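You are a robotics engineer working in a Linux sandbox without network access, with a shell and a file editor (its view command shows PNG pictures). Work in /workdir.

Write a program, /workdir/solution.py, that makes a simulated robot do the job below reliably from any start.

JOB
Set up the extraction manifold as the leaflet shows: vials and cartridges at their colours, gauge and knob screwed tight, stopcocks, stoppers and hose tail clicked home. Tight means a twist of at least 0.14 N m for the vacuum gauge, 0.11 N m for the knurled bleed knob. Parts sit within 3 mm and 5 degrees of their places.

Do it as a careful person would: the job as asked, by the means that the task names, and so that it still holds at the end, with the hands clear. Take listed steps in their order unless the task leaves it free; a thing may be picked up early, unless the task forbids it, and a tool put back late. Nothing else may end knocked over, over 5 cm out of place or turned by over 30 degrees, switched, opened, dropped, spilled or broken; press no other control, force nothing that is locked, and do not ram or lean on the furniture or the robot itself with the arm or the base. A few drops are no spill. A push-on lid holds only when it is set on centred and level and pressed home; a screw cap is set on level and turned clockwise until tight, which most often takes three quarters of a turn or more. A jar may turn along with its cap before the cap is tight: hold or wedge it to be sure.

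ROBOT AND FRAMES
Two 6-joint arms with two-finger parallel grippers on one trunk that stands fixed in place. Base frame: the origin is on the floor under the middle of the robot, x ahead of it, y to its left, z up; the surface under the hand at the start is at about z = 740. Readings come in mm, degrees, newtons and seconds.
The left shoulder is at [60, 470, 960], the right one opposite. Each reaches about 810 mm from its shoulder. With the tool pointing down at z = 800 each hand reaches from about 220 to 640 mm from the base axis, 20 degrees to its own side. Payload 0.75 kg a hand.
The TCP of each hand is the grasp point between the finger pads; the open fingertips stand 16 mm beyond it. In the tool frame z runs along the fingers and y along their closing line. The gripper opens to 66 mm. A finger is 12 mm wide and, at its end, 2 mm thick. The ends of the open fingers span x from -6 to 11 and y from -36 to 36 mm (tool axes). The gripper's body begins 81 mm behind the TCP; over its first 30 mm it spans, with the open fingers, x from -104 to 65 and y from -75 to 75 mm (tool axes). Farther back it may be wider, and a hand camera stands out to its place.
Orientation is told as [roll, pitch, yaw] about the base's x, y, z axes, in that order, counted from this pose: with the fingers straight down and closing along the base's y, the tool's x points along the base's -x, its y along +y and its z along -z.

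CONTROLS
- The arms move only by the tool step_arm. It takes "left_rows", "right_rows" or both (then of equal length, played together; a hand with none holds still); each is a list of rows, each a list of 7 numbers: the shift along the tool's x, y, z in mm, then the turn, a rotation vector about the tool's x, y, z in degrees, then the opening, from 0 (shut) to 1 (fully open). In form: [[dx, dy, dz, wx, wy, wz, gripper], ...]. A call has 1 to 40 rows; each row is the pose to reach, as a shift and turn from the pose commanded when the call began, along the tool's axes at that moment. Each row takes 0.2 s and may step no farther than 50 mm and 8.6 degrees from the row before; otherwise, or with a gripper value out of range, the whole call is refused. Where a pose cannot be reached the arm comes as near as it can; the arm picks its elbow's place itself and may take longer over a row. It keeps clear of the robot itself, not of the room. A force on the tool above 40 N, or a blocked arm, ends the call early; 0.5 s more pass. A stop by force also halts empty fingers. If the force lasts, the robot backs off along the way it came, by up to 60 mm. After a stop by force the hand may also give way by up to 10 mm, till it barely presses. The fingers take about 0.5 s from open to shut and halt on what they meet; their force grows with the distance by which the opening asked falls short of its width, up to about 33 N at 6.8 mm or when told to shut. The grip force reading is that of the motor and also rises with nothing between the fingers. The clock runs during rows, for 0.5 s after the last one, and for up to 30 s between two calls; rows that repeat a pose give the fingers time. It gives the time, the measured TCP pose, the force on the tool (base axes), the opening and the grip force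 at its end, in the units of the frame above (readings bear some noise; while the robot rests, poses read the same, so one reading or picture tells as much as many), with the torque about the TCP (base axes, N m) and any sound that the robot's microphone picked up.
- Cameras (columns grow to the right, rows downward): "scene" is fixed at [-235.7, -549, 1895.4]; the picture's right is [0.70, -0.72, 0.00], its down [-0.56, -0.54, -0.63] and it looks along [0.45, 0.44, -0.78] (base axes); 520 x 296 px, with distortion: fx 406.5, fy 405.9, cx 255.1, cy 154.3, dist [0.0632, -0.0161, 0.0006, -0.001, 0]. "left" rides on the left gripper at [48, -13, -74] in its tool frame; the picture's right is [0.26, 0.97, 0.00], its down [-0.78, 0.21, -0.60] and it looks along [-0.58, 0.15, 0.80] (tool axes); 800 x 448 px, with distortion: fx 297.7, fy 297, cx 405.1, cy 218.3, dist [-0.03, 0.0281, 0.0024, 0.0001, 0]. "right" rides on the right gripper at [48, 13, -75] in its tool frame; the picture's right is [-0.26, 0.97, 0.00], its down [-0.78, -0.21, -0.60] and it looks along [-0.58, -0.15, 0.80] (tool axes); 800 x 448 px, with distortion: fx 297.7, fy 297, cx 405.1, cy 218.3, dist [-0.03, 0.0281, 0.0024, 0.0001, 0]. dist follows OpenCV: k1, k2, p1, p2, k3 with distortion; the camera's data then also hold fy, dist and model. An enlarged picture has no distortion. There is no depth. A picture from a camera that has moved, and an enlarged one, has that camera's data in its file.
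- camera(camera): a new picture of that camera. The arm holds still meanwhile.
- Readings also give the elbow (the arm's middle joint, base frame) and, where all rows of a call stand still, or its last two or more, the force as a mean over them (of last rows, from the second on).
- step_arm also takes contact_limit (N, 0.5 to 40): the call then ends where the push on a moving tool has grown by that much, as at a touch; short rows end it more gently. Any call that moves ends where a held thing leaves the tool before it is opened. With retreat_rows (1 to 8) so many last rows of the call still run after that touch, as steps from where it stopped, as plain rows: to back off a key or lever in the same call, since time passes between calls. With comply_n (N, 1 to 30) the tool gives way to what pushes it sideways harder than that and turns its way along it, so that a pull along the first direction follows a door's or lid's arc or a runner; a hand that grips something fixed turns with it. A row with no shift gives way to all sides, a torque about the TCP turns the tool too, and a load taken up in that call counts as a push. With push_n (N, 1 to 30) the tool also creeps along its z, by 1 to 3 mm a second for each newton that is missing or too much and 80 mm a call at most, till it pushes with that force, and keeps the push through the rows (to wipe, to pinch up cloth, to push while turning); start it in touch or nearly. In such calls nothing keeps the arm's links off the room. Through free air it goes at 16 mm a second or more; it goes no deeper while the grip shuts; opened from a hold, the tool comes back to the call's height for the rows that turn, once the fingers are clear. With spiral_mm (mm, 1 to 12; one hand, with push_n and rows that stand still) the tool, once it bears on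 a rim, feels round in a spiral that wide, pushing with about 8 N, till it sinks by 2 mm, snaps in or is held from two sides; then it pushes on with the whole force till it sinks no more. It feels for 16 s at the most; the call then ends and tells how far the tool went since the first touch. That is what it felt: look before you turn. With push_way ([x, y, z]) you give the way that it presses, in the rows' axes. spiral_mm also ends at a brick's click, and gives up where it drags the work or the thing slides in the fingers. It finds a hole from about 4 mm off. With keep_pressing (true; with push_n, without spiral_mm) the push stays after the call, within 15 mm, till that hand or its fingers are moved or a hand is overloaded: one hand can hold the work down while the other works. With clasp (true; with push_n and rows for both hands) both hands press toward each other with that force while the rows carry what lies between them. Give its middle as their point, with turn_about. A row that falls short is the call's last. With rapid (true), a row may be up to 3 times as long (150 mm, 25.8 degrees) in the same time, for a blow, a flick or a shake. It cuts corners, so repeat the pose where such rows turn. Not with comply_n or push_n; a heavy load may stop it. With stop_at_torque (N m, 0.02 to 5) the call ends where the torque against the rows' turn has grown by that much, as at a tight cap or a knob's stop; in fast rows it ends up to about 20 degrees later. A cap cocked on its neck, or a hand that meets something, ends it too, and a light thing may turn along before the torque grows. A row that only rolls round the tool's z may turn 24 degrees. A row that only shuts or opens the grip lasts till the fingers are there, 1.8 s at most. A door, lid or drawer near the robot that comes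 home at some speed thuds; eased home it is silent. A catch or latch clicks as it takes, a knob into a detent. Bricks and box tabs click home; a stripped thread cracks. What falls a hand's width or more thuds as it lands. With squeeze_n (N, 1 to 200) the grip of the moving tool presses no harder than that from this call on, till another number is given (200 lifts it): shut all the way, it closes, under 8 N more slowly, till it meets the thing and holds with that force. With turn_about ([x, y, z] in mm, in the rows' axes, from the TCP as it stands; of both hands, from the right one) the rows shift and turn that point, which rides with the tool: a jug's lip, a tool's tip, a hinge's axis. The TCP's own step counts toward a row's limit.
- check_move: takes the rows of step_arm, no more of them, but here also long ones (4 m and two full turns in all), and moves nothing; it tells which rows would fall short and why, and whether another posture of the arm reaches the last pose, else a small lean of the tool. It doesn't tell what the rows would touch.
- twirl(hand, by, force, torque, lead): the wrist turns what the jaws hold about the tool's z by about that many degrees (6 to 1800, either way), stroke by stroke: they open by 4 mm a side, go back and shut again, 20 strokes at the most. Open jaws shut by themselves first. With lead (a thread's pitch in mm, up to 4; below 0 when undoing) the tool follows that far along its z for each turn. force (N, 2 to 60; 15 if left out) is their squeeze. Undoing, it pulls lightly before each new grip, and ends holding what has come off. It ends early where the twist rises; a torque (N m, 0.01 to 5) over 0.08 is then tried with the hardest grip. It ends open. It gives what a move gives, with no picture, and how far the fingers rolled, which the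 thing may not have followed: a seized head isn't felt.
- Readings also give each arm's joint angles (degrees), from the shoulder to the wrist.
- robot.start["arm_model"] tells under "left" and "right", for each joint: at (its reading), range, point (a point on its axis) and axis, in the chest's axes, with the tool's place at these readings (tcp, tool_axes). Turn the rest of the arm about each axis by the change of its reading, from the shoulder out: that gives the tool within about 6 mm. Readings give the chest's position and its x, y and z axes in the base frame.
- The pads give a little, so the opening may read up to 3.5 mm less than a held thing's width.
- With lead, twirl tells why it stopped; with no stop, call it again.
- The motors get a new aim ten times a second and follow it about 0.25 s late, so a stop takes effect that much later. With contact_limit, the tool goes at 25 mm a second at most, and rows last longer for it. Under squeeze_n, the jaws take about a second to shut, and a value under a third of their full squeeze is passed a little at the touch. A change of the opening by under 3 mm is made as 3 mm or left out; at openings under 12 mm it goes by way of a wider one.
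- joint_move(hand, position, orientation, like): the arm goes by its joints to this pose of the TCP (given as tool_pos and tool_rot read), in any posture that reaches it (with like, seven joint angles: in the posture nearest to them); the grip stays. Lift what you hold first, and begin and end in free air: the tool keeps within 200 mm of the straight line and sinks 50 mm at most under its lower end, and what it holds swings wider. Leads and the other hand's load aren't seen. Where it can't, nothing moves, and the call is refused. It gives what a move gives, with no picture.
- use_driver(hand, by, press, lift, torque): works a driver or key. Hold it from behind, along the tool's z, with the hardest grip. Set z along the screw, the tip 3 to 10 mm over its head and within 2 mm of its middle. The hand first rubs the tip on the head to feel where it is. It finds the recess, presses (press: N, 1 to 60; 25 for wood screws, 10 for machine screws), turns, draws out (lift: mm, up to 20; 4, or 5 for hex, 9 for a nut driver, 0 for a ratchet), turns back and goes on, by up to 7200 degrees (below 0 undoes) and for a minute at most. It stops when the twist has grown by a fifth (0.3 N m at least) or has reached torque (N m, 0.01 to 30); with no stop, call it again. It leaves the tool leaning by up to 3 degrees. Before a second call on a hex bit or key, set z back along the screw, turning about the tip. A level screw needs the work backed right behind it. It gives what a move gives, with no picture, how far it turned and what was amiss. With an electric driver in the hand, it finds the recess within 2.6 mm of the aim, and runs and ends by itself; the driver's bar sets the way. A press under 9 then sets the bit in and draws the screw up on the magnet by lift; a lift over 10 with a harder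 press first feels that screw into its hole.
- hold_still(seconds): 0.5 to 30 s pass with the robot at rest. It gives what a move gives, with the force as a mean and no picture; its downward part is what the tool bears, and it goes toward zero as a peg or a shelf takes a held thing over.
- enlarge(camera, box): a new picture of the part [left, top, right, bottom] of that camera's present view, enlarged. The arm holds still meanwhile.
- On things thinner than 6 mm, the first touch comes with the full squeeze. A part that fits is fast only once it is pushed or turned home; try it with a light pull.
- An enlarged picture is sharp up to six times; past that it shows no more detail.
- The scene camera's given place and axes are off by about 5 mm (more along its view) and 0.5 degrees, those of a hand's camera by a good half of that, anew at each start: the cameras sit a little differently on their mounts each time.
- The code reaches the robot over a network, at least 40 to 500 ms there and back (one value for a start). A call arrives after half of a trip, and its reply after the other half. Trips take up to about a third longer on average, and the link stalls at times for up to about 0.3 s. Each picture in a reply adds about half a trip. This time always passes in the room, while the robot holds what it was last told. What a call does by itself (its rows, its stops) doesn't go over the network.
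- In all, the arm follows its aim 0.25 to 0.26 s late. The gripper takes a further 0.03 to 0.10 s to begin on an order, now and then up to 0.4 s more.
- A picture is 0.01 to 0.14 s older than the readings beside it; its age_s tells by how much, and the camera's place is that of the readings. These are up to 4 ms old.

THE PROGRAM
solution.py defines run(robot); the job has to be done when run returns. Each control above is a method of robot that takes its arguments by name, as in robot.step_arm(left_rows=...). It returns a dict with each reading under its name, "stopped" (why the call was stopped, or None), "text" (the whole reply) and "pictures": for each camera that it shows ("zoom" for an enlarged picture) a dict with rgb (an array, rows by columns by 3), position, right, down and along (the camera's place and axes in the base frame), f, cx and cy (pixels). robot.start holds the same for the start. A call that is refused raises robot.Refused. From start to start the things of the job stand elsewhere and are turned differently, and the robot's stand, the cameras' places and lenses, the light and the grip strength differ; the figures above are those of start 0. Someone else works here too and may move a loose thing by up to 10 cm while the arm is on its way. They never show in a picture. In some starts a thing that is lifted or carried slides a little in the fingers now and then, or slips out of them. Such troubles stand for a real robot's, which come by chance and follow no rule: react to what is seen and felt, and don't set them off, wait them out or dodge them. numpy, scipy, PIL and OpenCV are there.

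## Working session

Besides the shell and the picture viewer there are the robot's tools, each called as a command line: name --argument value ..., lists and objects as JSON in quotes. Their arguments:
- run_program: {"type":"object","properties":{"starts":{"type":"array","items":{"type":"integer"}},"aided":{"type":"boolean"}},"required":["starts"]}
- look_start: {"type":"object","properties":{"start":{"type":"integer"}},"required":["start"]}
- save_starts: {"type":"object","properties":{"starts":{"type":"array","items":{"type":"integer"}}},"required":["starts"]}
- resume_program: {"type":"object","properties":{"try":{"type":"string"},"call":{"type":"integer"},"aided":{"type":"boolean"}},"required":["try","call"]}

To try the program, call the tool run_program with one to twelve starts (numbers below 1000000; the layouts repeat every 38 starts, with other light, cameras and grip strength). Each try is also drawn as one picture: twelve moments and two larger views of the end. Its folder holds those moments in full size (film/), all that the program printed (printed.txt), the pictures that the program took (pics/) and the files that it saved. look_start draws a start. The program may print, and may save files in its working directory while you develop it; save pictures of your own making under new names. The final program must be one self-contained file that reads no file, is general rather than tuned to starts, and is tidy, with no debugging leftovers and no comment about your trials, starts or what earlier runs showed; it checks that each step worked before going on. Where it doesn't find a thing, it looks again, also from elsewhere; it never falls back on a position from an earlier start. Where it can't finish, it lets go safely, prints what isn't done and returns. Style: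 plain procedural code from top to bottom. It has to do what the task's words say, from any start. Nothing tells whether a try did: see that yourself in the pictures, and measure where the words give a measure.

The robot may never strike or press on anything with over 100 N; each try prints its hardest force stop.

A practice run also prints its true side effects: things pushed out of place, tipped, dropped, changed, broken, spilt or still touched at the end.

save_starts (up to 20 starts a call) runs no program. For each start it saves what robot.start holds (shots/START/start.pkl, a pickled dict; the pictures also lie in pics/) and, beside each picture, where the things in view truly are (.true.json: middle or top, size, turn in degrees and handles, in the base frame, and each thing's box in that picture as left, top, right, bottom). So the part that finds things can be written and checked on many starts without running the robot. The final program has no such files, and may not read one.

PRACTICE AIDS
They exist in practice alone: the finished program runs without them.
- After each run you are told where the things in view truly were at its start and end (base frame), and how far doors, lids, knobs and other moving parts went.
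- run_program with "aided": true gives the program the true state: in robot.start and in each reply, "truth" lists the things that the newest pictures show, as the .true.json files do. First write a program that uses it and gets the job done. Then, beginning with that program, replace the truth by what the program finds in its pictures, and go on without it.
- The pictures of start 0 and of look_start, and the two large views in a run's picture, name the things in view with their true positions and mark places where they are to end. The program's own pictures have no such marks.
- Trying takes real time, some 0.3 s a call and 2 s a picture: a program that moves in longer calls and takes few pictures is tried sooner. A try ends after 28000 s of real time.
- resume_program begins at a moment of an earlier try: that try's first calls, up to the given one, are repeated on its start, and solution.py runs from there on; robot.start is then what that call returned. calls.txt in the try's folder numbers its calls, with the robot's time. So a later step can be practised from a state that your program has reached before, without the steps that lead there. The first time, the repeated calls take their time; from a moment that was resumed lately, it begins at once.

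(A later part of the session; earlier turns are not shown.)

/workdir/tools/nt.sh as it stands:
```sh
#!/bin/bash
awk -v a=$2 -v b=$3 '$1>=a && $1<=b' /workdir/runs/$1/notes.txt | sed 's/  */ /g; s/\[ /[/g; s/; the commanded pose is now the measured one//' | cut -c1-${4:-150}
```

View /workdir/v/m.png

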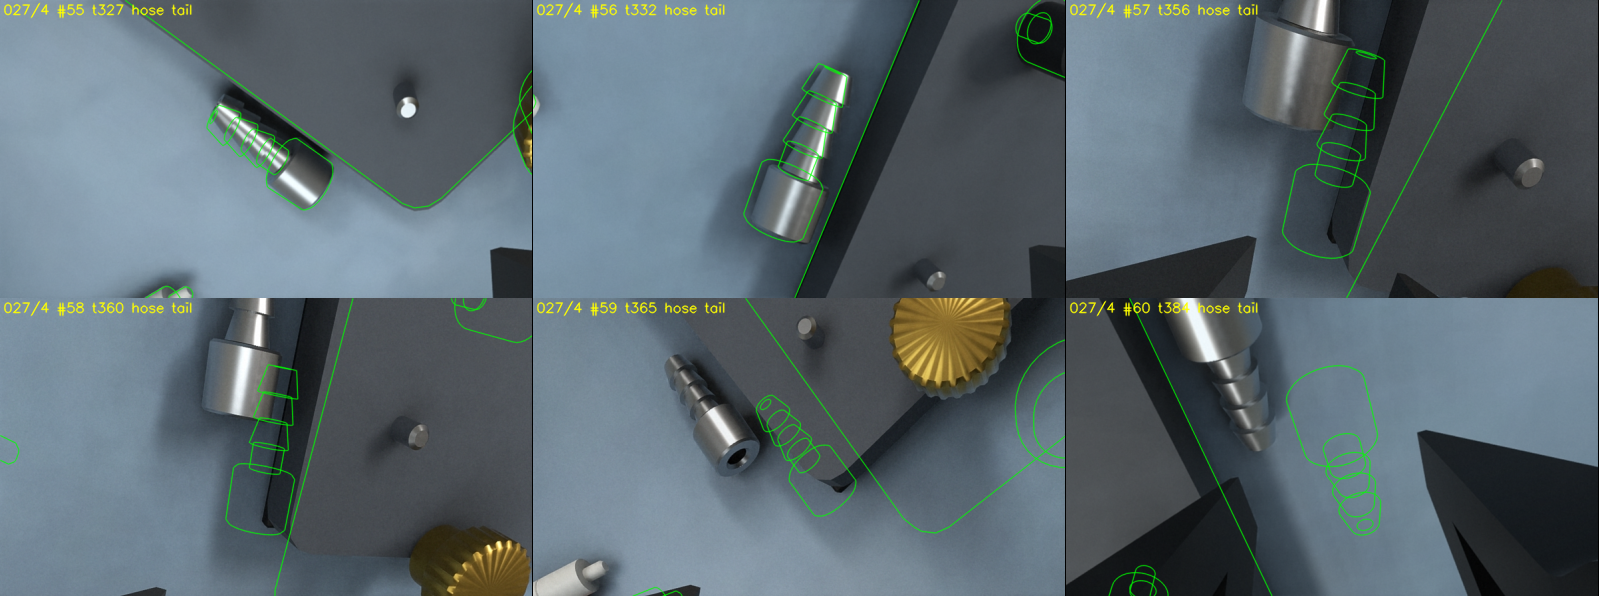

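```bash
cd /workdir && cat src/40_calib.py src/70_survey.py
```

```text
# ------------------------------------------------------------------ where the hands and cameras truly are

# For each arm: six joint offsets, three joints' give under weight, and the camera's shift and turn on its mount.
ARM_SLACK = np.r_[np.full(6, 3 * DEG), np.full(3, .25 * DEG), 4, 4, 6, np.full(3, .5 * DEG)]
GIVING_JOINTS = np.eye(6)[[1, 2, 4]]


def joint_errors(hand, q, errors=None):
    errors = S.errors[hand] if errors is None else errors
    return errors[:6] + errors[6:9] @ GIVING_JOINTS * weight_torque(hand, q)


def true_tool(hand, q, errors=None):
    return forward(hand, q + joint_errors(hand, q, errors))


def mount(hand, errors=None):
    """The camera's pose in the tool's frame."""
    return S.given_mount[hand] @ nudge((S.errors[hand] if errors is None else errors)[9:])


def camera_of(view):
    return true_tool(view.hand, view.q) @ mount(view.hand)


def tool_reading(reply, hand):
    R = Rotation.from_euler("xyz", reply[hand + "_tool_rot"], degrees=True).as_matrix() @ TOOL_DOWN
    return pose(R, reply[hand + "_tool_pos"])


def joint_signs(hand):
    return np.array([-SIDE[hand], 1, 1, -SIDE[hand], 1, -SIDE[hand]]) * DEG


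def joint_reading(reply, hand):
    """The joint angles that give the tool's pose as it is read."""
    q = np.array(reply[hand + "_joint angles"], float)[[0, 1, 3, 4, 5, 6]] * joint_signs(hand)
    read = tool_reading(reply, hand)
    weights = np.r_[np.ones(3), np.full(3, 1 / DEG)]
    T = forward(hand, q)
    miss = np.r_[read[:3, 3] - T[:3, 3], turn_vector(read[:3, :3] @ T[:3, :3].T)] * weights
    J = jacobian(hand, q) * weights[:, None]
    return q + np.linalg.solve(J.T @ J + np.eye(6) / DEG ** 2, J.T @ miss)


def picture_pose(picture):
    u, _, v = np.linalg.svd(np.array([picture["right"], picture["down"], picture["along"]], float).T)
    return pose(u @ v, picture["position"])


def note_sighting(view, plate, seen, firmness):
    """Keeps a plate's pose as a camera saw it (plate None: the hand's own fingers), to calibrate with."""
    blur = spread(np.eye(4), .25, .07, inv(seen)[:3, 3]) if plate else spread(np.eye(4), .1, .3)
    values, axes = np.linalg.eigh(np.linalg.inv(np.linalg.inv(firmness + 1e-6 * np.eye(6)) + blur))
    S.sightings.append(Record(hand=view.hand, q=view.q, plate=plate, seen=seen, stay=plate and plate.stay,
                              weights=(axes * np.sqrt(values.clip(0))).T))


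def calibrate(rounds=3):
    """Finds the arms' errors and the plates' poses that best explain all sightings."""
    stays = list({id(s.stay): s.stay for s in S.sightings if s.plate}.values())
    slot = {id(stay): k for k, stay in enumerate(stays)}
    size = len(ARM_SLACK)
    count = 2 * size + 6 * len(stays)
    for _ in range(rounds):
        normal, pull = np.zeros((count, count)), np.zeros(count)
        for k, hand in enumerate(HANDS):
            own = slice(k * size, (k + 1) * size)
            normal[own, own] += np.diag(ARM_SLACK ** -2)
            pull[own] -= S.errors[hand] / ARM_SLACK ** 2
            group = [s for s in S.sightings if s.hand == hand]
            if not group:
                continue
            q, seen = np.array([s.q for s in group]), np.array([s.seen for s in group])
            loose = np.array([s.plate is not None for s in group])[:, None, None]
            places = np.array([s.stay.T if s.plate else np.eye(4) for s in group])

            def misses(errors):
                return gap(places, np.where(loose, true_tool(hand, q, errors), np.eye(4)) @ mount(hand, errors) @ seen)
            miss = misses(S.errors[hand])
            slopes = np.stack([(misses(S.errors[hand] + d) - miss) / d.sum() for d in np.diag(ARM_SLACK * 1e-3)], -1)
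            for s, m, slope in zip(group, miss, slopes):
                J = np.zeros((6, count))
                J[:, own] = slope
                if s.plate:
                    J[:, 2 * size + 6 * slot[id(s.stay)]:][:, :6] = -np.eye(6)
                J, m = s.weights @ J, s.weights @ m
                s.misfit = norm(m)
                w = 1 / (1 + (s.misfit / 5) ** 2) if _ or S.calibrated else 1 / (1 + s.misfit / 5)
                normal += w * J.T @ J
                pull -= w * J.T @ m
        for k, stay in enumerate(stays):
            own, prior = slice(2 * size + 6 * k, 2 * size + 6 * k + 6), np.linalg.inv(stay.slack)
            normal[own, own] += prior
            pull[own] -= prior @ gap(level(*stay.T[:2, 3], stay.height, yaw_of(stay.T)), stay.T)
        S.doubt = np.linalg.inv(normal)
        step = S.doubt @ pull
        for k, hand in enumerate(HANDS):
            S.errors[hand] = S.errors[hand] + step[k * size:(k + 1) * size]
        for k, stay in enumerate(stays):
            stay.T = stay.T @ nudge(step[2 * size + 6 * k:][:6])


# ------------------------------------------------------------------ looking about

PICTURE = np.array([800, 448])
CLEAR_RAY = unit([0, -.42, 1])  # a line of sight, in the camera's frame, that passes well over the fingertips


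def take_view(hand, points, zoom):
    """A new picture from a hand's camera, enlarged up to so many times about one or more points."""
    uv = pixels(S.lens[hand], apply(inv(tool(hand) @ mount(hand)), np.atleast_2d(points)))
    zoom = min(zoom, *(.72 * PICTURE / (np.ptp(uv, axis=0) + 1)))
    if zoom < 1.15:
        picture = S.robot.camera(camera=hand)["pictures"][hand]
    else:
        size = PICTURE / zoom
        corner = np.clip((uv.min(0) + uv.max(0) - size) / 2, 0, PICTURE - size)
        picture = S.robot.enlarge(camera=hand, box=np.r_[corner, corner + size].astype(int).tolist())["pictures"]["zoom"]
    return make_view(hand, picture, S.q[hand], S.width[hand])


def viewpoints(hand, point, distances, steepest=50, count=500, but=()):
    """Joint angles from which the camera has a free sight of a point, and the directions that it looks in."""
    steep = steepest * DEG * np.sqrt(S.random.uniform(0, 1, count))
    R = (about(2, S.random.uniform(-np.pi, np.pi, count)) @ about(1, steep) @ about(2, S.random.uniform(-np.pi, np.pi, count))
         @ TOOL_DOWN @ swing(mount(hand)[:3, :3] @ CLEAR_RAY, EZ))
    sight = R @ mount(hand)[:3, :3] @ CLEAR_RAY
    eye = point - sight * S.random.uniform(*distances, count)[:, None]
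    q = joints_for(hand, pose(R, eye - R @ mount(hand)[:3, 3]))
    good = np.flatnonzero((leeway(q) > 4 * DEG) & (abs(q[:, 3]) < 110 * DEG))
    if len(good):
        line = np.linspace(point - 25 * sight[good], eye[good], 30, axis=1)
        good = good[(room_at(hand, q[good]) > 30) & (clearance(line, 0, obstacles(*S.unknown, *but)) > 4)]
    return q[good], sight[good]


def effort(hand, q):
    return (abs(q - S.q[hand]) * [2, 2, 1.5, 1, 1, .7]).max(-1)


def got_to(hand, q):
    try:
        travel(hand, q, dwell=1)
    except Trouble:
        note("!!", sys.exc_info()[1])
        return False
    return True


def view_point(hand, point, distances, zoom, unlike=(), steepest=50, but=(), best=0):
    """Looks at a point from a handy place, in a direction unlike those given. None if the arm can't."""
    q, sight = viewpoints(hand, point, distances, steepest, but=but)
    cost = effort(hand, q) + (5 if best else 1.5) * abs(angle_between(sight, -EZ) - best * DEG)
    for earlier in unlike:
        cost = cost + 8 * np.maximum(40 * DEG - angle_between(sight, earlier), 0)
    for k in cost.argsort()[:3]:
        if got_to(hand, q[k]):
            view = take_view(hand, point, zoom)
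            view.sight = sight[k]
            return view


def table_gain(views):
    """The factors that turn the table's colour in these views into the usual one."""
    colours = []
    for view in views:
        spots = np.c_[lattice(300, 700, 30, 60, (430, 250 * SIDE[view.hand])), np.full(1800, TABLE)]
        uv = pixels(view, apply(inv(camera_of(view)), spots))
        colours.append(sample(view.rgb, uv)[look_up(view.hidden, uv, 1) == 0] + 1.)
    colours = np.vstack(colours)
    colours = colours[colours.sum(1) > np.percentile(colours.sum(1), 35)]
    blueness = colours[:, 2] / colours[:, 0]
    return TABLE_TINT / np.median(colours[blueness > np.percentile(blueness, 45)], 0)


def sight_fingers(hand):
    """Tells from the open fingertips how the camera sits on the hand."""
    view = take_view(hand, apply(tool(hand), [2, 0, 12]), 2.6)
    view.hidden = view.blank
    blades = [finger(side, view.width)[0] for side in (-1, 1)]
    fit = fit_shape([view], [mount(hand)], blades, np.eye(4), spread(np.eye(4), 6, .3), (60, 30, 12, 6, 3, 2))
    if fit.share > .65:
        note_sighting(view, None, inv(mount(hand)) @ fit.T, fit.firmness)
        calibrate()
    return fit.share > .65


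def settle(plate, T, height=TABLE, exact=True):
    """Notes that a plate has come to rest in a new place."""
    plate.T = level(*T[:2, 3], height, yaw_of(T))
    plate.stay = Record(T=plate.T, height=height, slack=spread(plate.T, [100, 100, .3 if exact else 2], [.1, .1, 50] if exact else [1, 1, 50]))


def seek_plate(kind, view, region, height=TABLE):
    """The best fit of a plate to one view, or None."""
    camera = camera_of(view)
    probes = [(stuff, weight, z + height, points) for stuff, weight, z, points in PATTERNS[kind]]
    fits = []
    for x, y, yaw, score in vote([view], probes, region, 4, np.arange(72) * 5 * DEG, 2, 40):
        for half_turn in (0, np.pi) if kind == "tray" else (0,):
            if score > .7:
                T = level(x, y, height, yaw + half_turn)
                fits.append(fit_shape([view], [camera], SHAPES[kind], T, spread(T, [15, 15, 30], 4), (14, 9, 5, 3, 2)))
    others = [t for t in S.things if t.kind in PLATES and t.kind != kind and t.T[2, 3] > height - 30 and not t.home]
    fits = [f for f in fits if f.counts[0] > 50 and f.share > (.7 if kind in ("cover", "carrier") else .55)
            and abs(f.T[2, 3] - height) < 30 and all(norm(f.T[:2, 3] - t.T[:2, 3]) > 70 for t in others)]
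    return max(fits, key=lambda f: f.share * f.counts[0] ** .3, default=None)


def record(view, plate, fit):
    note_sighting(view, plate, inv(camera_of(view)) @ fit.T, fit.firmness)
    calibrate()
    for thing in S.things:
        if thing.kind in PLATES:
            thing.T = thing.stay.T


def sight_plate(view, plate):
    """Finds a known plate in a view and calibrates with it; tells whether it was seen."""
    wide = not S.calibrated
    fit = fit_shape([view], [camera_of(view)], plate.shape, plate.T, spread(plate.T, 12, 3), (20, 12, 6, 3, 2) if wide else (8, 4, 2))
    if fit.share < .55 and fit.counts[0] > 50:
        fit = seek_plate(plate.kind, view, plate.T[:2, 3] + [[-120], [120]], plate.stay.height) or fit
    seen = fit.share > .55 and fit.counts[0] > 50 and norm(gap(plate.T, fit.T)[3:]) < 9 * DEG
    if seen:
        record(view, plate, fit)
    note("sight", view.hand, plate.kind, fit.share, fit.counts[0], S.sightings[-1].misfit, gap(plate.T, fit.T) * [1, 1, 1, 57, 57, 57])
    return seen


def new_thing(kind):
    return Record(kind=kind, shape=SHAPES[kind], home=None, tried=[], sure=False, fast=False, handle_seen=False, turned=0., tamped=0)


def known(kind):
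    return [t for t in S.things if t.kind == kind]


def middle_of(thing):
    return apply(thing.T, thing.shape[0].middle + [0, 0, thing.shape[0].half[2]] if thing.kind in PLATES else [0, 0, HEIGHT[thing.kind] / 2])


def find_plates():
    """Overlooks the bench from high up till the four plates are found."""
    spots = {"left": [(420, 560), (430, 200), (600, 450), (300, 450), (480, 0), (450, 750)],
             "right": [(400, -200), (450, 50), (500, -350), (350, -80), (450, 200), (300, -300)]}
    for hand in HANDS:
        views = [view_point(hand, np.array([*spot, TABLE]), (430, 480), 1, steepest=25) for spot in spots[hand][:2]]
        learn_colours(hand, table_gain([v for v in views if v]))
        for spot in spots[hand]:
            if sight_fingers(hand):
                break
            view_point(hand, np.array([*spot, TABLE]), (300, 400), 1, steepest=25)
        S.views += [v for v in views if v]
    for attempt in range(12):
        for kind in PLATES:
            if not known(kind):
                fits = [(seek_plate(kind, v, BENCH), v) for v in S.views[-4 if attempt == 0 else -2:]]
                fits = [(fit, v) for fit, v in fits if fit]
                if fits:
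                    fit, view = max(fits, key=lambda f: f[0].share * f[0].counts[0] ** .3)
                    plate = new_thing(kind)
                    settle(plate, fit.T)
                    S.things.append(plate)
                    note("found", kind, attempt, view.hand, fit.share, fit.counts, fit.T[:3, 3], yaw_of(fit.T) / DEG)
                    record(view, plate, fit)
        if all(known(kind) for kind in PLATES):
            return
        for hand in HANDS:
            spot = spots[hand][(attempt + 2) % 6]
            S.views.append(view_point(hand, np.array([*spot, TABLE]), (330, 480), 1, steepest=30) or S.views[-1])
    raise Trouble("not found: " + ", ".join(kind for kind in PLATES if not known(kind)))


def calibrate_arm(hand, count):
    """Looks at the plates from many postures, each as unlike the earlier ones as can be."""
    plates = [t for t in S.things if t.kind in PLATES]
    choices = [(plate, q) for plate in plates
               for q in viewpoints(hand, middle_of(plate), (190, 300), 50, 400, [plate])[0][:80]]
    if not choices:
        return
    angles = np.array([q for _, q in choices]) * [1.5, 1.5, 1.5, 1, 1, .6]
    picks = [int(effort(hand, np.array([q for _, q in choices])).argmin())]
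    while len(picks) < count:
        taken = np.array([sum(choices[k][0] is plate for k in picks) for plate, _ in choices])
        picks.append(int((norm(angles[:, None] - angles[picks]).min(1) / (1 + .3 * taken)).argmax()))
    while picks:
        plate, q = choices[picks.pop(int(np.argmin([effort(hand, choices[k][1]) for k in picks])))]
        if got_to(hand, q):
            S.views.append(take_view(hand, middle_of(plate), 1.6))
            sight_plate(S.views[-1], plate)


def recalibrate():
    """Goes through all views again, now that it is known well where each plate should show in them."""
    fingers = [s for s in S.sightings if not s.plate]
    plates = [t for t in S.things if t.kind in PLATES]

    def fits(plate, T, reaches):
        for view in S.views:
            camera = camera_of(view)
            X = apply(inv(camera), middle_of(plate))
            if 60 < X[2] < 450 and not look_up(view.hidden, pixels(view, X[None]), 1)[0]:
                yield view, fit_shape([view], [camera], plate.shape, T, spread(T, 8, 2), reaches)

    tray = known("tray")[0]
    settle(tray, max((tray.T, tray.T @ level(0, 0, 0, np.pi)), key=lambda T: sum(f.share for _, f in fits(tray, T, (8, 4, 2)))))
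    for reaches in ((16, 9, 5, 3, 2), (6, 3, 2)):
        S.sightings = list(fingers)
        for plate in plates:
            for view, fit in fits(plate, plate.T, reaches):
                if fit.share > .63 and fit.counts[0] > 80:
                    note_sighting(view, plate, inv(camera_of(view)) @ fit.T, fit.firmness)
        calibrate(5)
        for plate in plates:
            plate.T = plate.stay.T
        note("misfit", len(S.sightings), np.percentile([s.misfit for s in S.sightings], [50, 80, 100]))


PARKING = {hand: np.array([270., 560 * SIDE[hand], 1080]) for hand in HANDS}


def park(hand):
    travel(hand, joints_for(hand, pose(about(2, SIDE[hand] * .5) @ TOOL_DOWN, PARKING[hand])), dwell=0)


def begin(robot):
    start = robot.start
    S.__dict__.clear()
    S.robot, S.random = robot, np.random.default_rng(1)
    S.q, S.width, S.aim, S.gain, S.likeness = {}, {}, {}, {}, {}
    S.trim = {h: np.zeros((2, 6)) for h in HANDS}
    S.errors = {h: np.zeros(len(ARM_SLACK)) for h in HANDS}
    S.held, S.load = dict.fromkeys(HANDS), dict.fromkeys(HANDS, 0.)
    S.adrift, S.heard, S.cramped = dict.fromkeys(HANDS, True), "", False
    S.things, S.views, S.sightings, S.calibrated, S.grips = [], [], [], False, {}
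    S.unknown = [Record(T=np.eye(4), shape=[block(700, 2000, 0, 875, (540, 0)), block(300, 1000, 0, 1025, (740, 150))])]
    S.slid = np.eye(4)
    take_readings(start)
    S.opening = dict.fromkeys(HANDS, FULL_OPENING)
    S.given_mount = {h: inv(tool_reading(start, h)) @ picture_pose(start["pictures"][h]) for h in HANDS}
    S.lens = {h: Record(f=start["pictures"][h]["f"], centre=np.array([start["pictures"][h][c] for c in ("cx", "cy")])) for h in HANDS}
    for hand in HANDS:
        resync(hand)
    for hand in HANDS:
        park(hand)
```

```bash
cd /workdir && tools/nt.sh 027_start4 0 326 170 | grep -v "arrive\|travel\|follow" | head -90
```

```text
23 found chamber 0 left 0.76 [152] [465.92 92.58 758.28] 100.29
23 found tray 0 right 0.69 [173] [415.54 -146.49 748.13] -90.81
23 found cover 0 left 0.88 [201] [616.32 580.49 739.75] 16.11
43 found carrier 2 left 0.88 [166] [262.24 507.04 746.69] -82.52
51 sight left carrier 0.88 284 1.46 [1.73 -10.31 -0.32 -1.12 0.26 0.26]
55 sight left cover 0.96 380 3.40 [-0.4 -3.49 6.36 -1.45 -0.85 1.49]
62 sight left carrier 0.63 336 1.95 [0.62 -0.67 1.58 0.02 -0.24 -0.07]
69 sight left chamber 0.79 250 1.29 [-0.45 1.66 1.01 0.16 0.18 0.05]
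76 sight left chamber 0.84 278 3.07 [-2.9 0.31 3.12 0.28 0.26 -0.1 ]
84 sight left carrier 0.37 302 3.07 [8.44 5.28 7.93 -0.78 -2.27 1.1 ]
88 sight left chamber 0.63 141 18.65 [-7.21 2.06 9.54 -0.08 0.3 -0.05]
95 sight left cover 0.97 340 4.13 [-1.01 3.46 -3.09 0.27 0.14 0.06]
99 sight left chamber 0.79 271 1.43 [-1.73 1.86 -0.04 0.27 0.02 -0.15]
106 sight left cover 0.98 423 5.73 [-0.67 -1.57 -1.11 -0.22 -0.37 -0.06]
115 sight left tray 0.27 276 5.73 [-4.11 9.5 -15.29 0.18 1.08 2.53]
134 sight left carrier 0.80 290 3.37 [-1.7 -1.24 -2.05 -0.17 0.3 0.33]
177 sight right tray 0.62 264 0.24 [-1.86 3.58 0.69 0.1 0.03 0.4 ]
180 sight right tray 0.52 315 0.24 [0.73 1.55 1.81 -0.19 -0.1 0.06]
186 sight right tray 0.66 314 0.99 [1.73 0.35 2.93 0.31 0.1 0.26]
190 sight right tray 0.58 269 0.99 [0.05 -0.67 0.12 -0.11 -0.13 -0.26]
194 sight right tray 0.59 236 3.62 [0.96 0.77 0.55 -0.63 -0.59 0.16]
198 sight right tray 0.69 292 1.77 [0.65 1.16 0.07 0.38 0.02 -0.27]
202 sight right tray 0.63 266 6.21 [-2.06 -2. -0.43 -0.58 0.44 0.56]
208 sight right tray 0.66 281 2.42 [1.84 0.8 0.58 -0.25 0.06 -0.33]
212 sight right tray 0.66 283 2.02 [1.44 0.66 -0.32 -0.26 0.03 -0.14]
216 sight right tray 0.67 274 2.00 [0.41 0.31 0.37 0.15 0.26 -0.04]
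254 misfit 31 [2.47 4.01 14.32]
254 misfit 31 [2.42 3.73 7.27]
254 leaflet 0.47 [89 120 116 68] [710.94 143.37 872.18] [-0.87 -0.19 0.45]
254 seen red cartridge plugged 0.82 [505. -133. 791.] 0
254 seen yellow cartridge upright 0.89 [638. -208. 782.] 0
254 seen green cartridge upright 0.90 [482. -41. 782.] 0
254 seen blue cartridge plugged 0.83 [505. -177. 790.] 0
254 seen red vial upright 0.90 [421. 530. 785.] 0
254 seen yellow vial upright 0.84 [402. 696. 786.] 0
254 seen green vial upright 0.89 [461. 459. 785.] 1
254 seen blue vial upright 0.86 [440. 642. 785.] 1
254 seen stopcock plugged 0.87 [445. -176. 769.] 0
254 seen stopcock plugged 0.58 [445. -221. 769.] 1
254 seen stopper plugged 0.82 [385. -89. 763.] 0
254 seen stopper lying 0.57 [337. 918. 746.] 91
254 seen hose tail lying 0.59 [341. -49. 748.] 89
292 inspect stopcock [445. -133. 770.] [('plugged', 0.91), ('plugged', 0.27)]
292 seen stopcock plugged 0.91 [445. -133. 769.] 0
300 inspect gauge [307. -242. 776.] [('upright', 0.97), ('upright', 0.02), ('upright', 0.02)]
300 seen gauge upright 0.97 [308. -242. 776.] 0
312 inspect knob [289. -103. 752.] [('upright', 0.85), ('leaning', 0.43), ('lying', 0.4)]
312 seen knob upright 0.85 [295. -112. 770.] 1
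324 inspect stopcock [339. 28. 746.] [('lying', 0.94), ('lying', 0.6), ('lying', 0.04)]
324 seen stopcock lying 0.94 [338. 28. 747.] 90
324 slide 0.00 0.00 0 None
```

```bash
cd /workdir && cat src/72_parts.py; grep -n '"tray"' src/20_shapes.py src/30_views.py | cut -c1-260; python tools/show.py c3 o 027_start4 t115 t88 t180 t190 t194 t84
```

```text
# ------------------------------------------------------------------ keeping track of the parts

SEARCH_ORDER = ["gauge", "knob", "cartridge", "vial", "stopcock", "stopper", "hose tail"]
ZONES = {"left": [(330, 260), (500, 300), (480, 520), (300, 720), (480, 740)],
         "right": [(300, -60), (470, 0), (620, -60), (620, -270), (460, -330), (290, -310)]}


def parked(hand):
    return norm(tool(hand)[:3, 3] - PARKING[hand]) < 40


def activate(hand):
    """Gets the other arm out of the way."""
    if not parked(OTHER[hand]):
        park(OTHER[hand])


def nearest_hand(point):
    """The hand that is at work, if it can look at the point closely; else the nearer one."""
    distance = {h: norm((point - SHOULDER[h])[:2]) + 90 * parked(h) for h in HANDS}
    return min(HANDS, key=distance.get)


def overlook(hand, spots, distances=(300, 380)):
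    activate(hand)
    views = []
    for spot in spots:
        view = view_point(hand, np.array([*spot, TABLE + 30]), distances, 1.8, [v.sight for v in views[-2:]], 55, S.things, 42)
        views += [view] if view else []
    return views


def close_views(point, count=2, zoom=3.5, but=(), distances=(170, 240), best=25):
    first = nearest_hand(point)
    for hand in (first, OTHER[first]):
        activate(hand)
        views = []
        for _ in range(count):
            view = view_point(hand, point, distances, zoom, [v.sight for v in views], 62, but, best)
            views += [view] if view else []
        if views:
            return views
    return []


def find_leaflet(views):
    """Puts the leaflet's stand among the things to keep clear of."""
    probes = [(stuff, weight, z + TABLE, points) for stuff, weight, z, points in PATTERNS["leaflet"]]
    fits = []
    for x, y, yaw, _ in vote(views, probes, np.array([[560, -300], [880, 560.]]), 5, np.arange(-130, -49, 3) * DEG, 3, 40):
        T = level(x, y, TABLE + 132.3, yaw) @ pose(LEAFLET_LEAN)
        fits.append(fit_shape(views, [camera_of(v) for v in views], SHAPES["leaflet"], T, spread(T, [25, 25, 2], [1, 1, 5]), (30, 16, 8, 4, 3), 3))
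    best = max(fits, key=lambda f: f.share * f.counts.sum() ** .3)
    note("leaflet", best.share, best.counts, best.T[:3, 3], best.T[:3, 2])
    if best.share > .4:
        S.things.append(Record(kind="leaflet", T=best.T, shape=SHAPES["leaflet"]))
    return best.share > .4


def table_top(views):
    """A map of the bench, in cells of 4 mm, that tells where the table's top is."""
    looks = (layer_map(views, "table", TABLE, BENCH[0], 4, (175, 378))[0] > .5).astype(np.uint8)
    _, labels, areas, _ = cv2.connectedComponentsWithStats(cv2.morphologyEx(looks, cv2.MORPH_OPEN, np.ones((5, 5), np.uint8)))
    large = (areas[labels, 4] > 600) & (labels > 0)
    return cv2.fillConvexPoly(0 * looks, cv2.convexHull(cv2.findNonZero(large.astype(np.uint8))), 1)


def take_fit(thing, fit):
    thing.T, thing.mode, thing.handle_seen = fit.T, fit.mode, getattr(fit, "handle_seen", False)
    note("seen", thing.kind, fit.mode and fit.mode.name, fit.rating, middle_of(thing).round(), round(angle_between(fit.T[:3, 2], EZ) / DEG))


def inspect(kind, point, everywhere, thing=None):
    """The fit of a part to close views of a place, or None if it isn't there; thing is the part as it was last known."""
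    tall, but = HEIGHT[kind] > 50, [thing] * bool(thing)
    views = close_views(point, 2, 2.2 if tall else 3.5, but, best=52 if tall and point[2] > TABLE + 35 else 30)
    if not views:
        return None
    fits = seek_part(kind, views, point[:2] + [[-36], [36]], but, everywhere, 2)
    if thing:
        fit = fit_part(kind, thing.T, [masked(v, things_before(v, thing)) for v in views], (5, 5, 3), (5, 5, 15))
        fit.mode, fit.rating = thing.mode, fit.rating + .02
        fits = sorted(fits + [fit], key=lambda f: -f.rating)
    note("  inspect", kind, point.round(), [(f.mode and f.mode.name, round(float(f.rating), 2)) for f in fits[:3]])
    return fits[0] if fits and fits[0].rating > .48 else None


def missing():
    kinds = sorted(RESTS, key=lambda kind: SEARCH_ORDER.index(family(kind)))
    return [kind for kind in kinds if len(known(kind)) < PART_COUNTS[kind]]


def collect_parts(views, region, sure, everywhere=False):
    """Adds the missing parts that the views show; fits that are rated under sure get a close look."""
    maps, doubtful = {}, []

    def vacant(fit):
        middle = apply(fit.T, [0, 0, HEIGHT[fit.kind] / 2])
        return fit.kind in missing() and not any(within(t, middle[:2], 3) for t in S.things if t.kind in RESTS)

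    def add(fit, kind):
        S.things.append(new_thing(kind))
        take_fit(S.things[-1], fit)

    for kind in missing():
        for fit in seek_part(kind, views, region, everywhere=everywhere, tries=4 + PART_COUNTS[kind], maps=maps):
            fit.kind = kind
            if fit.rating > sure and vacant(fit):
                add(fit, kind)
            elif fit.rating > .17:
                doubtful.append(fit)
    tried = []
    for fit in sorted(doubtful, key=lambda f: -f.rating):
        point = apply(fit.T, [0, 0, HEIGHT[fit.kind] / 2])
        earlier = [p for kind, p in tried if kind == fit.kind]
        if vacant(fit) and len(earlier) < 2 + PART_COUNTS[fit.kind] and all(norm(p - point) > 25 for p in earlier):
            tried.append((fit.kind, point))
            closer = inspect(fit.kind, point, everywhere)
            if closer:
                add(closer, fit.kind)


def search(near=None):
    """Looks for the missing parts: first near a place, then all over the bench."""
    for attempt in range(0 if near is not None else 2, 5):
        if not missing():
            return
        if attempt < 2:
            size = 130 + 110 * attempt
            spots = near[:2] + CIRCLE[S.random.integers(9)::12 - 3 * attempt] * size * .5
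            views, region = overlook(nearest_hand(near), spots, (260, 340)), np.clip(near[:2] + [[-size], [size]], *BENCH)
        else:
            views = [v for h in HANDS for v in overlook(h, ZONES[h] + S.random.normal(0, 35, (len(ZONES[h]), 2)), (260, 340))]
            region = BENCH
        collect_parts(views, region, .7, near is not None and attempt != 2)


def survey():
    """Finds all things, and learns on the way where the hands and cameras truly are."""
    find_plates()
    far_views = []
    for hand, count in (("left", 12), ("right", 10)):
        activate(hand)
        calibrate_arm(hand, count)
        S.views += overlook(hand, ZONES[hand])
        for y in (110 * SIDE[hand], 280 * SIDE[hand]):
            far_views.append(view_point(hand, np.array([700., 170 + y, 880]), (380, 480), 1, steepest=75, but=S.unknown))
    S.calibrated = True
    recalibrate()
    if find_leaflet([v for v in far_views if v]):
        S.unknown[0].shape.pop()
    S.unknown[0].shape[0] = block(700, 2000, 0, TABLE + 95, (540, 0))
    S.table_top = table_top(S.views)
    collect_parts(S.views, BENCH, .55)
    S.views = []
    search()
    if not missing():
        S.unknown[0].shape.pop(0)
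        S.unknown = [t for t in S.unknown if t.shape]
src/20_shapes.py:99:    "tray": [bevelled("tray", 180, 240, 3.6, TRAY_TOP, .1, 8), *[drum("black", (3.05, TRAY_TOP - 1.2), at=at) for at in TRAY_HOLES],
src/20_shapes.py:126:    "tray": [("tray", 1, TRAY_TOP, lattice(160, 220, 5, 6)), ("table", .7, TRAY_TOP, lattice(215, 275, 5, 6, rim=True))],
src/20_shapes.py:146:PLATES = ("chamber", "tray", "cover", "carrier")
src/30_views.py:10:    "tray": [((4.45, 4.8, .1), (-.1, -.04, .025), (.06, .12, .025)), ((3.7, 4.45, .12), (-.125, -.06, .02), (.02, .13, .02))],
src/30_views.py:28:AROUND = np.array([STUFF["table" if name in ("tray", "block") else "ground"] for name in STUFF])
```

View /workdir/v/m.png

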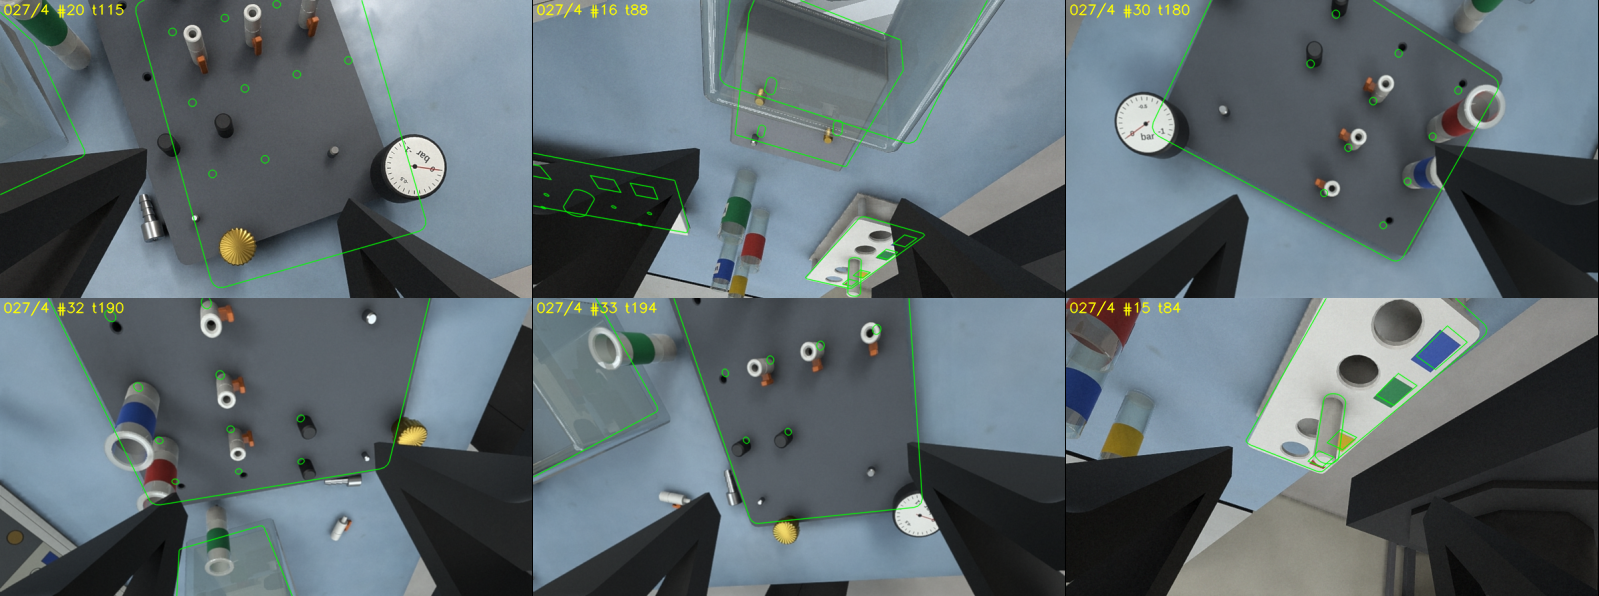

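```bash
cd /workdir && cat tools/lib.py | head -60 | cut -c1-220; python - <<'EOF'
import sys; sys.path.insert(0,'tools')
from lib import *
import collections,glob
for f in sorted(glob.glob('runs/W_start*/log.pkl')):
    st=pickle.load(open(f,'rb'))['state']
    c=collections.Counter((s.hand[0],s.plate.kind) for s in st['sightings'] if s.plate and s.misfit<8)
    print(f[5:14],{k:(c['l',k],c['r',k]) for k in PLATES},(np.sqrt(np.diag(st['doubt']))[[0,15]]/DEG).round(2),[(st['errors'][h][0]/DEG).round(1) for h in HANDS])
EOF
```

```text
"""dev: load the src parts as one namespace"""
import glob, sys, pickle, time, json, os
os.environ.setdefault('OMP_NUM_THREADS','1'); os.environ.setdefault('OPENBLAS_NUM_THREADS','1')
import numpy as np, cv2
np.set_printoptions(precision=2,suppress=True,linewidth=190)
cv2.setNumThreads(1)
NOTES=[]; ECHO=[True]; CLOCK=[0]
def note(*a):
    line=f'{CLOCK[0]:.0f} '+' '.join(f'{x:.2f}' if isinstance(x,(float,np.floating)) else str(x) for x in a)
    if ECHO[0]: print(line)
    else:
        with open('notes.txt','a') as f: f.write(line+'\n')
for _f in sorted(glob.glob('/workdir/src/[0-9]*.py')): exec(compile(open(_f).read(),_f,'exec'),globals())
def overlay(view,T,shape,im=None,k=1,marks=True,reach=3):
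    im=cv2.resize(view.rgb[...,::-1],None,fx=k,fy=k,interpolation=cv2.INTER_CUBIC) if im is None else im
    e=find_edges(view,T,shape,reach); uv=pixels(view,apply(T,e.X))
    for p,t,w in zip(uv,e.target,e.weight):
        good=w>.4 and norm(p-t)<1+view.f/900
        cv2.circle(im,tuple(np.rint(((p+.5)*k-.5)*16).astype(int)),12,(0,255,0) if good else (255,0,255),-1,cv2.LINE_AA,4)
    return im
def crop(view,T,shape,im,k=1,m=15):
    uv=pixels(view,apply(T,np.vstack([p.points for p in shape])))*k
    a=np.maximum(uv.min(0)-m,0).astype(int); b=(uv.max(0)+m).astype(int)
    return im[a[1]:max(b[1],a[1]+1),a[0]:max(b[0],a[0]+1)]
def sheet(ims,cols,w,h,out='/workdir/v/m.png',labels=None):
    rows=(len(ims)+cols-1)//cols; o=np.zeros((rows*h,cols*w,3),np.uint8)
    for k,i in enumerate(ims):
        if i.size==0: continue
        s=min(w/i.shape[1],h/i.shape[0]); i=cv2.resize(i,(max(1,int(i.shape[1]*s)),max(1,int(i.shape[0]*s))),interpolation=cv2.INTER_AREA if s<1 else cv2.INTER_CUBIC)
        r,c=divmod(k,cols); o[r*h:r*h+i.shape[0],c*w:c*w+i.shape[1]]=i
        if labels: cv2.putText(o,str(labels[k]),(c*w+3,r*h+14),0,0.45,(0,255,255),1,cv2.LINE_AA)
    cv2.imwrite(out,o)
def load_run(run,names=None):
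    import ana
    L=pickle.load(open(f'/workdir/runs/{run}/log.pkl','rb')); st=L[0][2]
    S.errors={h:np.zeros(15) for h in HANDS}; S.gain={h:np.ones(3) for h in HANDS}; S.sightings=[]; S.calibrated=False; S.likeness={}; S.shyness=.01
    S.given_mount={h:inv(tool_reading(st,h))@picture_pose(st['pictures'][h]) for h in HANDS}
    V=[]
    for p in ana.pics(run):
        h=p['hand']
        if h=='scene': continue
        v=make_view(h,p,backward_near(h,picture_pose(p)@inv(S.given_mount[h]),joint_reading(p['rd'],h)),p['rd'][h+'_width']); v.name=p.get('name'); v.zoom=p['zoom']; v.truth=p.get('truth'); V.append(v)
    for h in HANDS:
        if any(v.hand==h for v in V): learn_colours(h,table_gain([v for v in V if v.hand==h]))
    return st,V
def grid_(l,w,n,m,at=(0,0)): return np.stack(np.meshgrid(np.linspace(-l/2,l/2,n),np.linspace(-w/2,w/2,m)),-1).reshape(-1,2)+at
def ring_(l,w,n,m,at=(0,0)):
    g=grid_(l,w,n,m); return g[(abs(g[:,0])>l/2-1)|(abs(g[:,1])>w/2-1)]+at
def tune(fn,x0,V,Ts,free_pose=True,reaches=(5,3,2),sig=3.,names=None):
    """shape dimensions from views; Ts: poses in the cameras' frames"""
    x=np.array(x0,float); x0=x.copy(); Ts=list(Ts); n=len(x)
    for reach in reaches:
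        sh=fn(x); N=np.eye(n)/sig**2; g=(x0-x)/sig**2; res=[]; var=[fn(x+.05*d) for d in np.eye(n)]
        for k,v in enumerate(V):
            if free_pose: Ts[k]=fit_shape([v],[np.eye(4)],sh,Ts[k],spread(Ts[k],5,2),(reach,)).T
            T=Ts[k]; e=find_edges(v,T,sh,reach)
            if len(e.X)<5: continue
            miss,Jp=edge_equations(v,T,e); uv=pixels(v,apply(T,e.X))
            def dist(p):
                H=cv2.convexHull(pixels(v,apply(T,p.points)).astype(np.float32)); return np.array([cv2.pointPolygonTest(H,(float(a),float(b)),True) for a,b in uv])
W_start0/ {'chamber': (5, 0), 'tray': (3, 13), 'cover': (3, 0), 'carrier': (6, 0)} [0.04 0.06] [np.float64(-0.0), np.float64(0.2)]
W_start1/ {'chamber': (3, 9), 'tray': (2, 10), 'cover': (4, 0), 'carrier': (5, 0)} [0.04 0.04] [np.float64(0.9), np.float64(-0.8)]
W_start10 {'chamber': (6, 7), 'tray': (3, 10), 'cover': (6, 0), 'carrier': (7, 0)} [0.04 0.03] [np.float64(-0.5), np.float64(0.1)]
W_start11 {'chamber': (5, 2), 'tray': (2, 14), 'cover': (5, 0), 'carrier': (5, 0)} [0.04 0.04] [np.float64(-1.7), np.float64(0.2)]
W_start12 {'chamber': (5, 8), 'tray': (1, 9), 'cover': (7, 0), 'carrier': (6, 0)} [0.04 0.04] [np.float64(-0.8), np.float64(0.1)]
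W_start14 {'chamber': (3, 1), 'tray': (2, 3), 'cover': (7, 0), 'carrier': (4, 0)} [0.08 0.08] [np.float64(1.3), np.float64(-1.0)]
W_start15 {'chamber': (4, 4), 'tray': (1, 7), 'cover': (7, 0), 'carrier': (6, 2)} [0.04 0.03] [np.float64(0.1), np.float64(0.7)]
W_start20 {'chamber': (5, 3), 'tray': (1, 10), 'cover': (0, 0), 'carrier': (9, 0)} [0.04 0.04] [np.float64(-1.3), np.float64(-1.0)]
W_start21 {'chamber': (4, 6), 'tray': (0, 9), 'cover': (0, 0), 'carrier': (10, 0)} [0.05 0.04] [np.float64(-0.3), np.float64(-1.1)]
W_start3/ {'chamber': (1, 9), 'tray': (2, 13), 'cover': (3, 0), 'carrier': (8, 0)} [0.04 0.04] [np.float64(-2.0), np.float64(1.6)]
W_start30 {'chamber': (2, 6), 'tray': (2, 11), 'cover': (5, 0), 'carrier': (7, 0)} [0.04 0.04] [np.float64(0.4), np.float64(0.5)]
W_start4/ {'chamber': (9, 0), 'tray': (0, 10), 'cover': (5, 0), 'carrier': (5, 0)} [2.56 2.86] [np.float64(1.6), np.float64(0.6)]
W_start5/ {'chamber': (4, 6), 'tray': (3, 8), 'cover': (3, 0), 'carrier': (7, 0)} [0.04 0.04] [np.float64(-0.1), np.float64(-0.5)]
W_start7/ {'chamber': (7, 0), 'tray': (1, 13), 'cover': (5, 0), 'carrier': (5, 0)} [0.05 0.05] [np.float64(0.8), np.float64(1.3)]
W_start8/ {'chamber': (5, 6), 'tray': (1, 8), 'cover': (7, 0), 'carrier': (5, 0)} [0.05 0.03] [np.float64(-0.6), np.float64(1.0)]
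W_start9/ {'chamber': (4, 8), 'tray': (4, 10), 'cover': (4, 0), 'carrier': (6, 0)} [0.04 0.03] [np.float64(0.5), np.float64(-0.9)]
```

```bash
cd /workdir && tools/nt.sh 027_start10 1717 1890 150 | grep "grip\|handle\|refit\|off \|plan\|plate\|press\|DONE" | sed 's/ sd .*//' | head -70
```

```text
1717 handle 5.00 1.40 0.34
1717 off stopcock [282.62 230.94 -120.67 0.16 0.28 56.13]
1717 plan stopcock left tilt 10 height 29.80 grip 1.04 take 1.96 total 2.65 direct 2.65 False
1727 handle 0.00 0.70 0.20
1727 refit stopcock 0.94 0.94 141 [0.43 0.67 0.15] [-0.24 0.07 0.52] [-0. 0. 1. 749.99]
1740 handle 0.00 0.70 0.19
1740 grip stopcock 0 0.85 131 [0.62 0.69 0.07] [-1.06 -0.1 1.13]
1745 handle 0.00 0.70 0.13
1745 grip stopcock 0 0.89 133 [0. 0. 0.13] [-0.27 -0.04 -0.73]
1745 plate cover 0.95 196 [-1.49 -0.22 0.35 -0. 0.14 -0.39]
1758 press 14 [0.45 0.17 -0.39] [-10.9, 4.9, 17.3] 11.00
1760 press 19 [0.58 0.17 -1.51] [-5.4, 2.3, 23.9] 11.00
1764 handle 0.00 0.70 0.26
1764 refit stopcock 0.85 0.85 130 [-0.97 -0.11 0.15] [-0.09 -0.09 -0.07] [-0. -0. 1. 871.8]
1764 off stopcock [0.95 -0.24 0.15 -0.09 -0.09 -0.08]
1764 DONE stopcock
1777 handle 0.00 1.40 0.31
1777 off stopcock [262.31 269.76 -121.12 -0.48 0.01 56.4 ]
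1777 plan stopcock left tilt 20 height 29.80 grip 1.04 take 1.86 total 3.13 direct 3.13 False
1789 handle 0.00 0.70 0.19
1789 refit stopcock 0.93 0.93 151 [-0.2 0.74 0.35] [-0.12 -0.06 1.54] [-0.01 -0. 1. 749.46]
1802 handle 0.00 0.70 0.25
1802 grip stopcock 0 0.80 141 [-0.13 0.11 -0.6 ] [0.34 -0.13 1.36]
1809 handle 0.00 0.70 0.22
1809 grip stopcock 0 0.79 137 [0.17 -0.01 -0.08] [-0.17 0.07 -0.3 ]
1809 plate cover 0.81 256 [0.92 -0.85 0.47 -0. -0.09 -0.01]
1822 press 14 [-0.21 0.43 -1.21] [-9.9, 2.8, 17.6] 11.00
1823 press 19 [-0.1 0.42 -1.31] [-7.2, 2.5, 23.6] 11.00
1824 press 23 [0.19 0.04 -2.21] [-4.8, 0.1, 26.7] 11.00
1829 handle 0.00 0.70 0.23
1829 refit stopcock 0.87 0.87 154 [0.11 -0.26 0.04] [-0.71 0.09 -1.28] [-0.01 -0.01 1. 871.86]
1829 off stopcock [-0.01 0.28 0.04 -0.71 0.1 -1.82]
1829 DONE stopcock
1836 handle 0.00 1.40 0.87
1836 off stopcock [132.42 148.16 -125.41 -1.4 -89.67 -25.31]
1836 plan stopcock left tilt 70 height 34.50 grip 3.51 take 5.49 total 10.03 direct 10.03 False
1844 handle 0.00 0.70 0.27
1844 refit stopcock 0.96 0.96 217 [0.6 0.42 0.21] [0.21 -0.83 -2.21] [0.95 0.3 0. 745.91]
1856 handle 0.00 0.70 0.29
1856 grip stopcock 0 0.95 188 [0.36 0.11 0.1 ] [-2.3 0.26 -0.6 ]
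1864 handle 10.00 0.70 0.40
1864 grip stopcock 0 0.88 186 [0.04 0.04 0.26] [0.52 -0.11 0.35]
1864 plate cover 0.83 270 [-0.44 -0.37 -0.09 -0.13 -0.09 -0.08]
1876 press 14 [0.08 0.13 -0.89] [-0.6, 1.4, 20.4] 10.60
1878 press 19 [-0.03 0.47 -1.49] [-1.0, 2.5, 23.0] 10.30
1879 press 23 [-0.21 0.2 -2.93] [-4.5, 7.6, 27.0] 10.30
1884 handle 0.00 0.70 0.34
1884 refit stopcock 0.80 0.80 216 [-0.52 -0.14 0. ] [0.11 -0.36 -7.46] [0. 0. 1. 871.47]
1884 off stopcock [0.53 -0.05 0. 0.11 -0.35 -7.25]
1884 plate cover 0.75 207 [1.24 -0.52 -0.67 -0.11 -0.29 0.21]
1884 off stopcock [-0.5 0.25 0.48 0.21 -0.06 -7.46]
1884 DONE stopcock
```

```bash
cd /workdir && tools/nt.sh 027_start10 1905 1950 150 | grep "plate\|!!"; tools/nt.sh 027_start9 1545 1575 150 | grep "plate\|!!\|grip"; python tools/show.py c3 o 027_start10 t1933-1937 027_start9 t1550-1555
```

```text
1936 plate tray 0.42 185 [0.83 -0.36 -0.4 -0.17 -0.02 0.08] sd [0.15 0.47 0.31 0.25]
1936 plate tray 0.44 147 [0.95 -0.46 -0.5 -0.17 -0.05 0.04] sd [0.26 0.84 0.53 0.42]
1936 !! the tray is not where it was
1950 plate tray 0.78 201 [2.01 -0.54 1.25 -0.27 -0.23 0.01] sd [0.31 0.09 0.13 0.06]
1550 grip stopcock 0 0.89 191 [0.39 0.17 -0.59] [-2. 0.75 -2.05]
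1554 grip stopcock 0 0.94 191 [0.13 -0.04 0.09] [0.25 0.47 0.31]
1554 plate cover 0.46 84 [1.05 1.47 0.09 0.2 0.14 -0.1 ] sd [1.61 2.37 1.99 2.08]
1554 plate cover 0.40 52 [0.84 1.28 0.14 0.21 0.04 -0.08] sd [1.88 2.71 2.41 2.38]
1554 !! the cover is not where it was
1562 grip stopcock 0 0.89 190 [0.17 0.02 -0.17] [-0.38 -0.42 -0.54]
1562 plate tray 0.92 151 [1.29 0.68 0.49 -0.13 0.2 0.09] sd [0.31 0.21 0.19 0.13]
```

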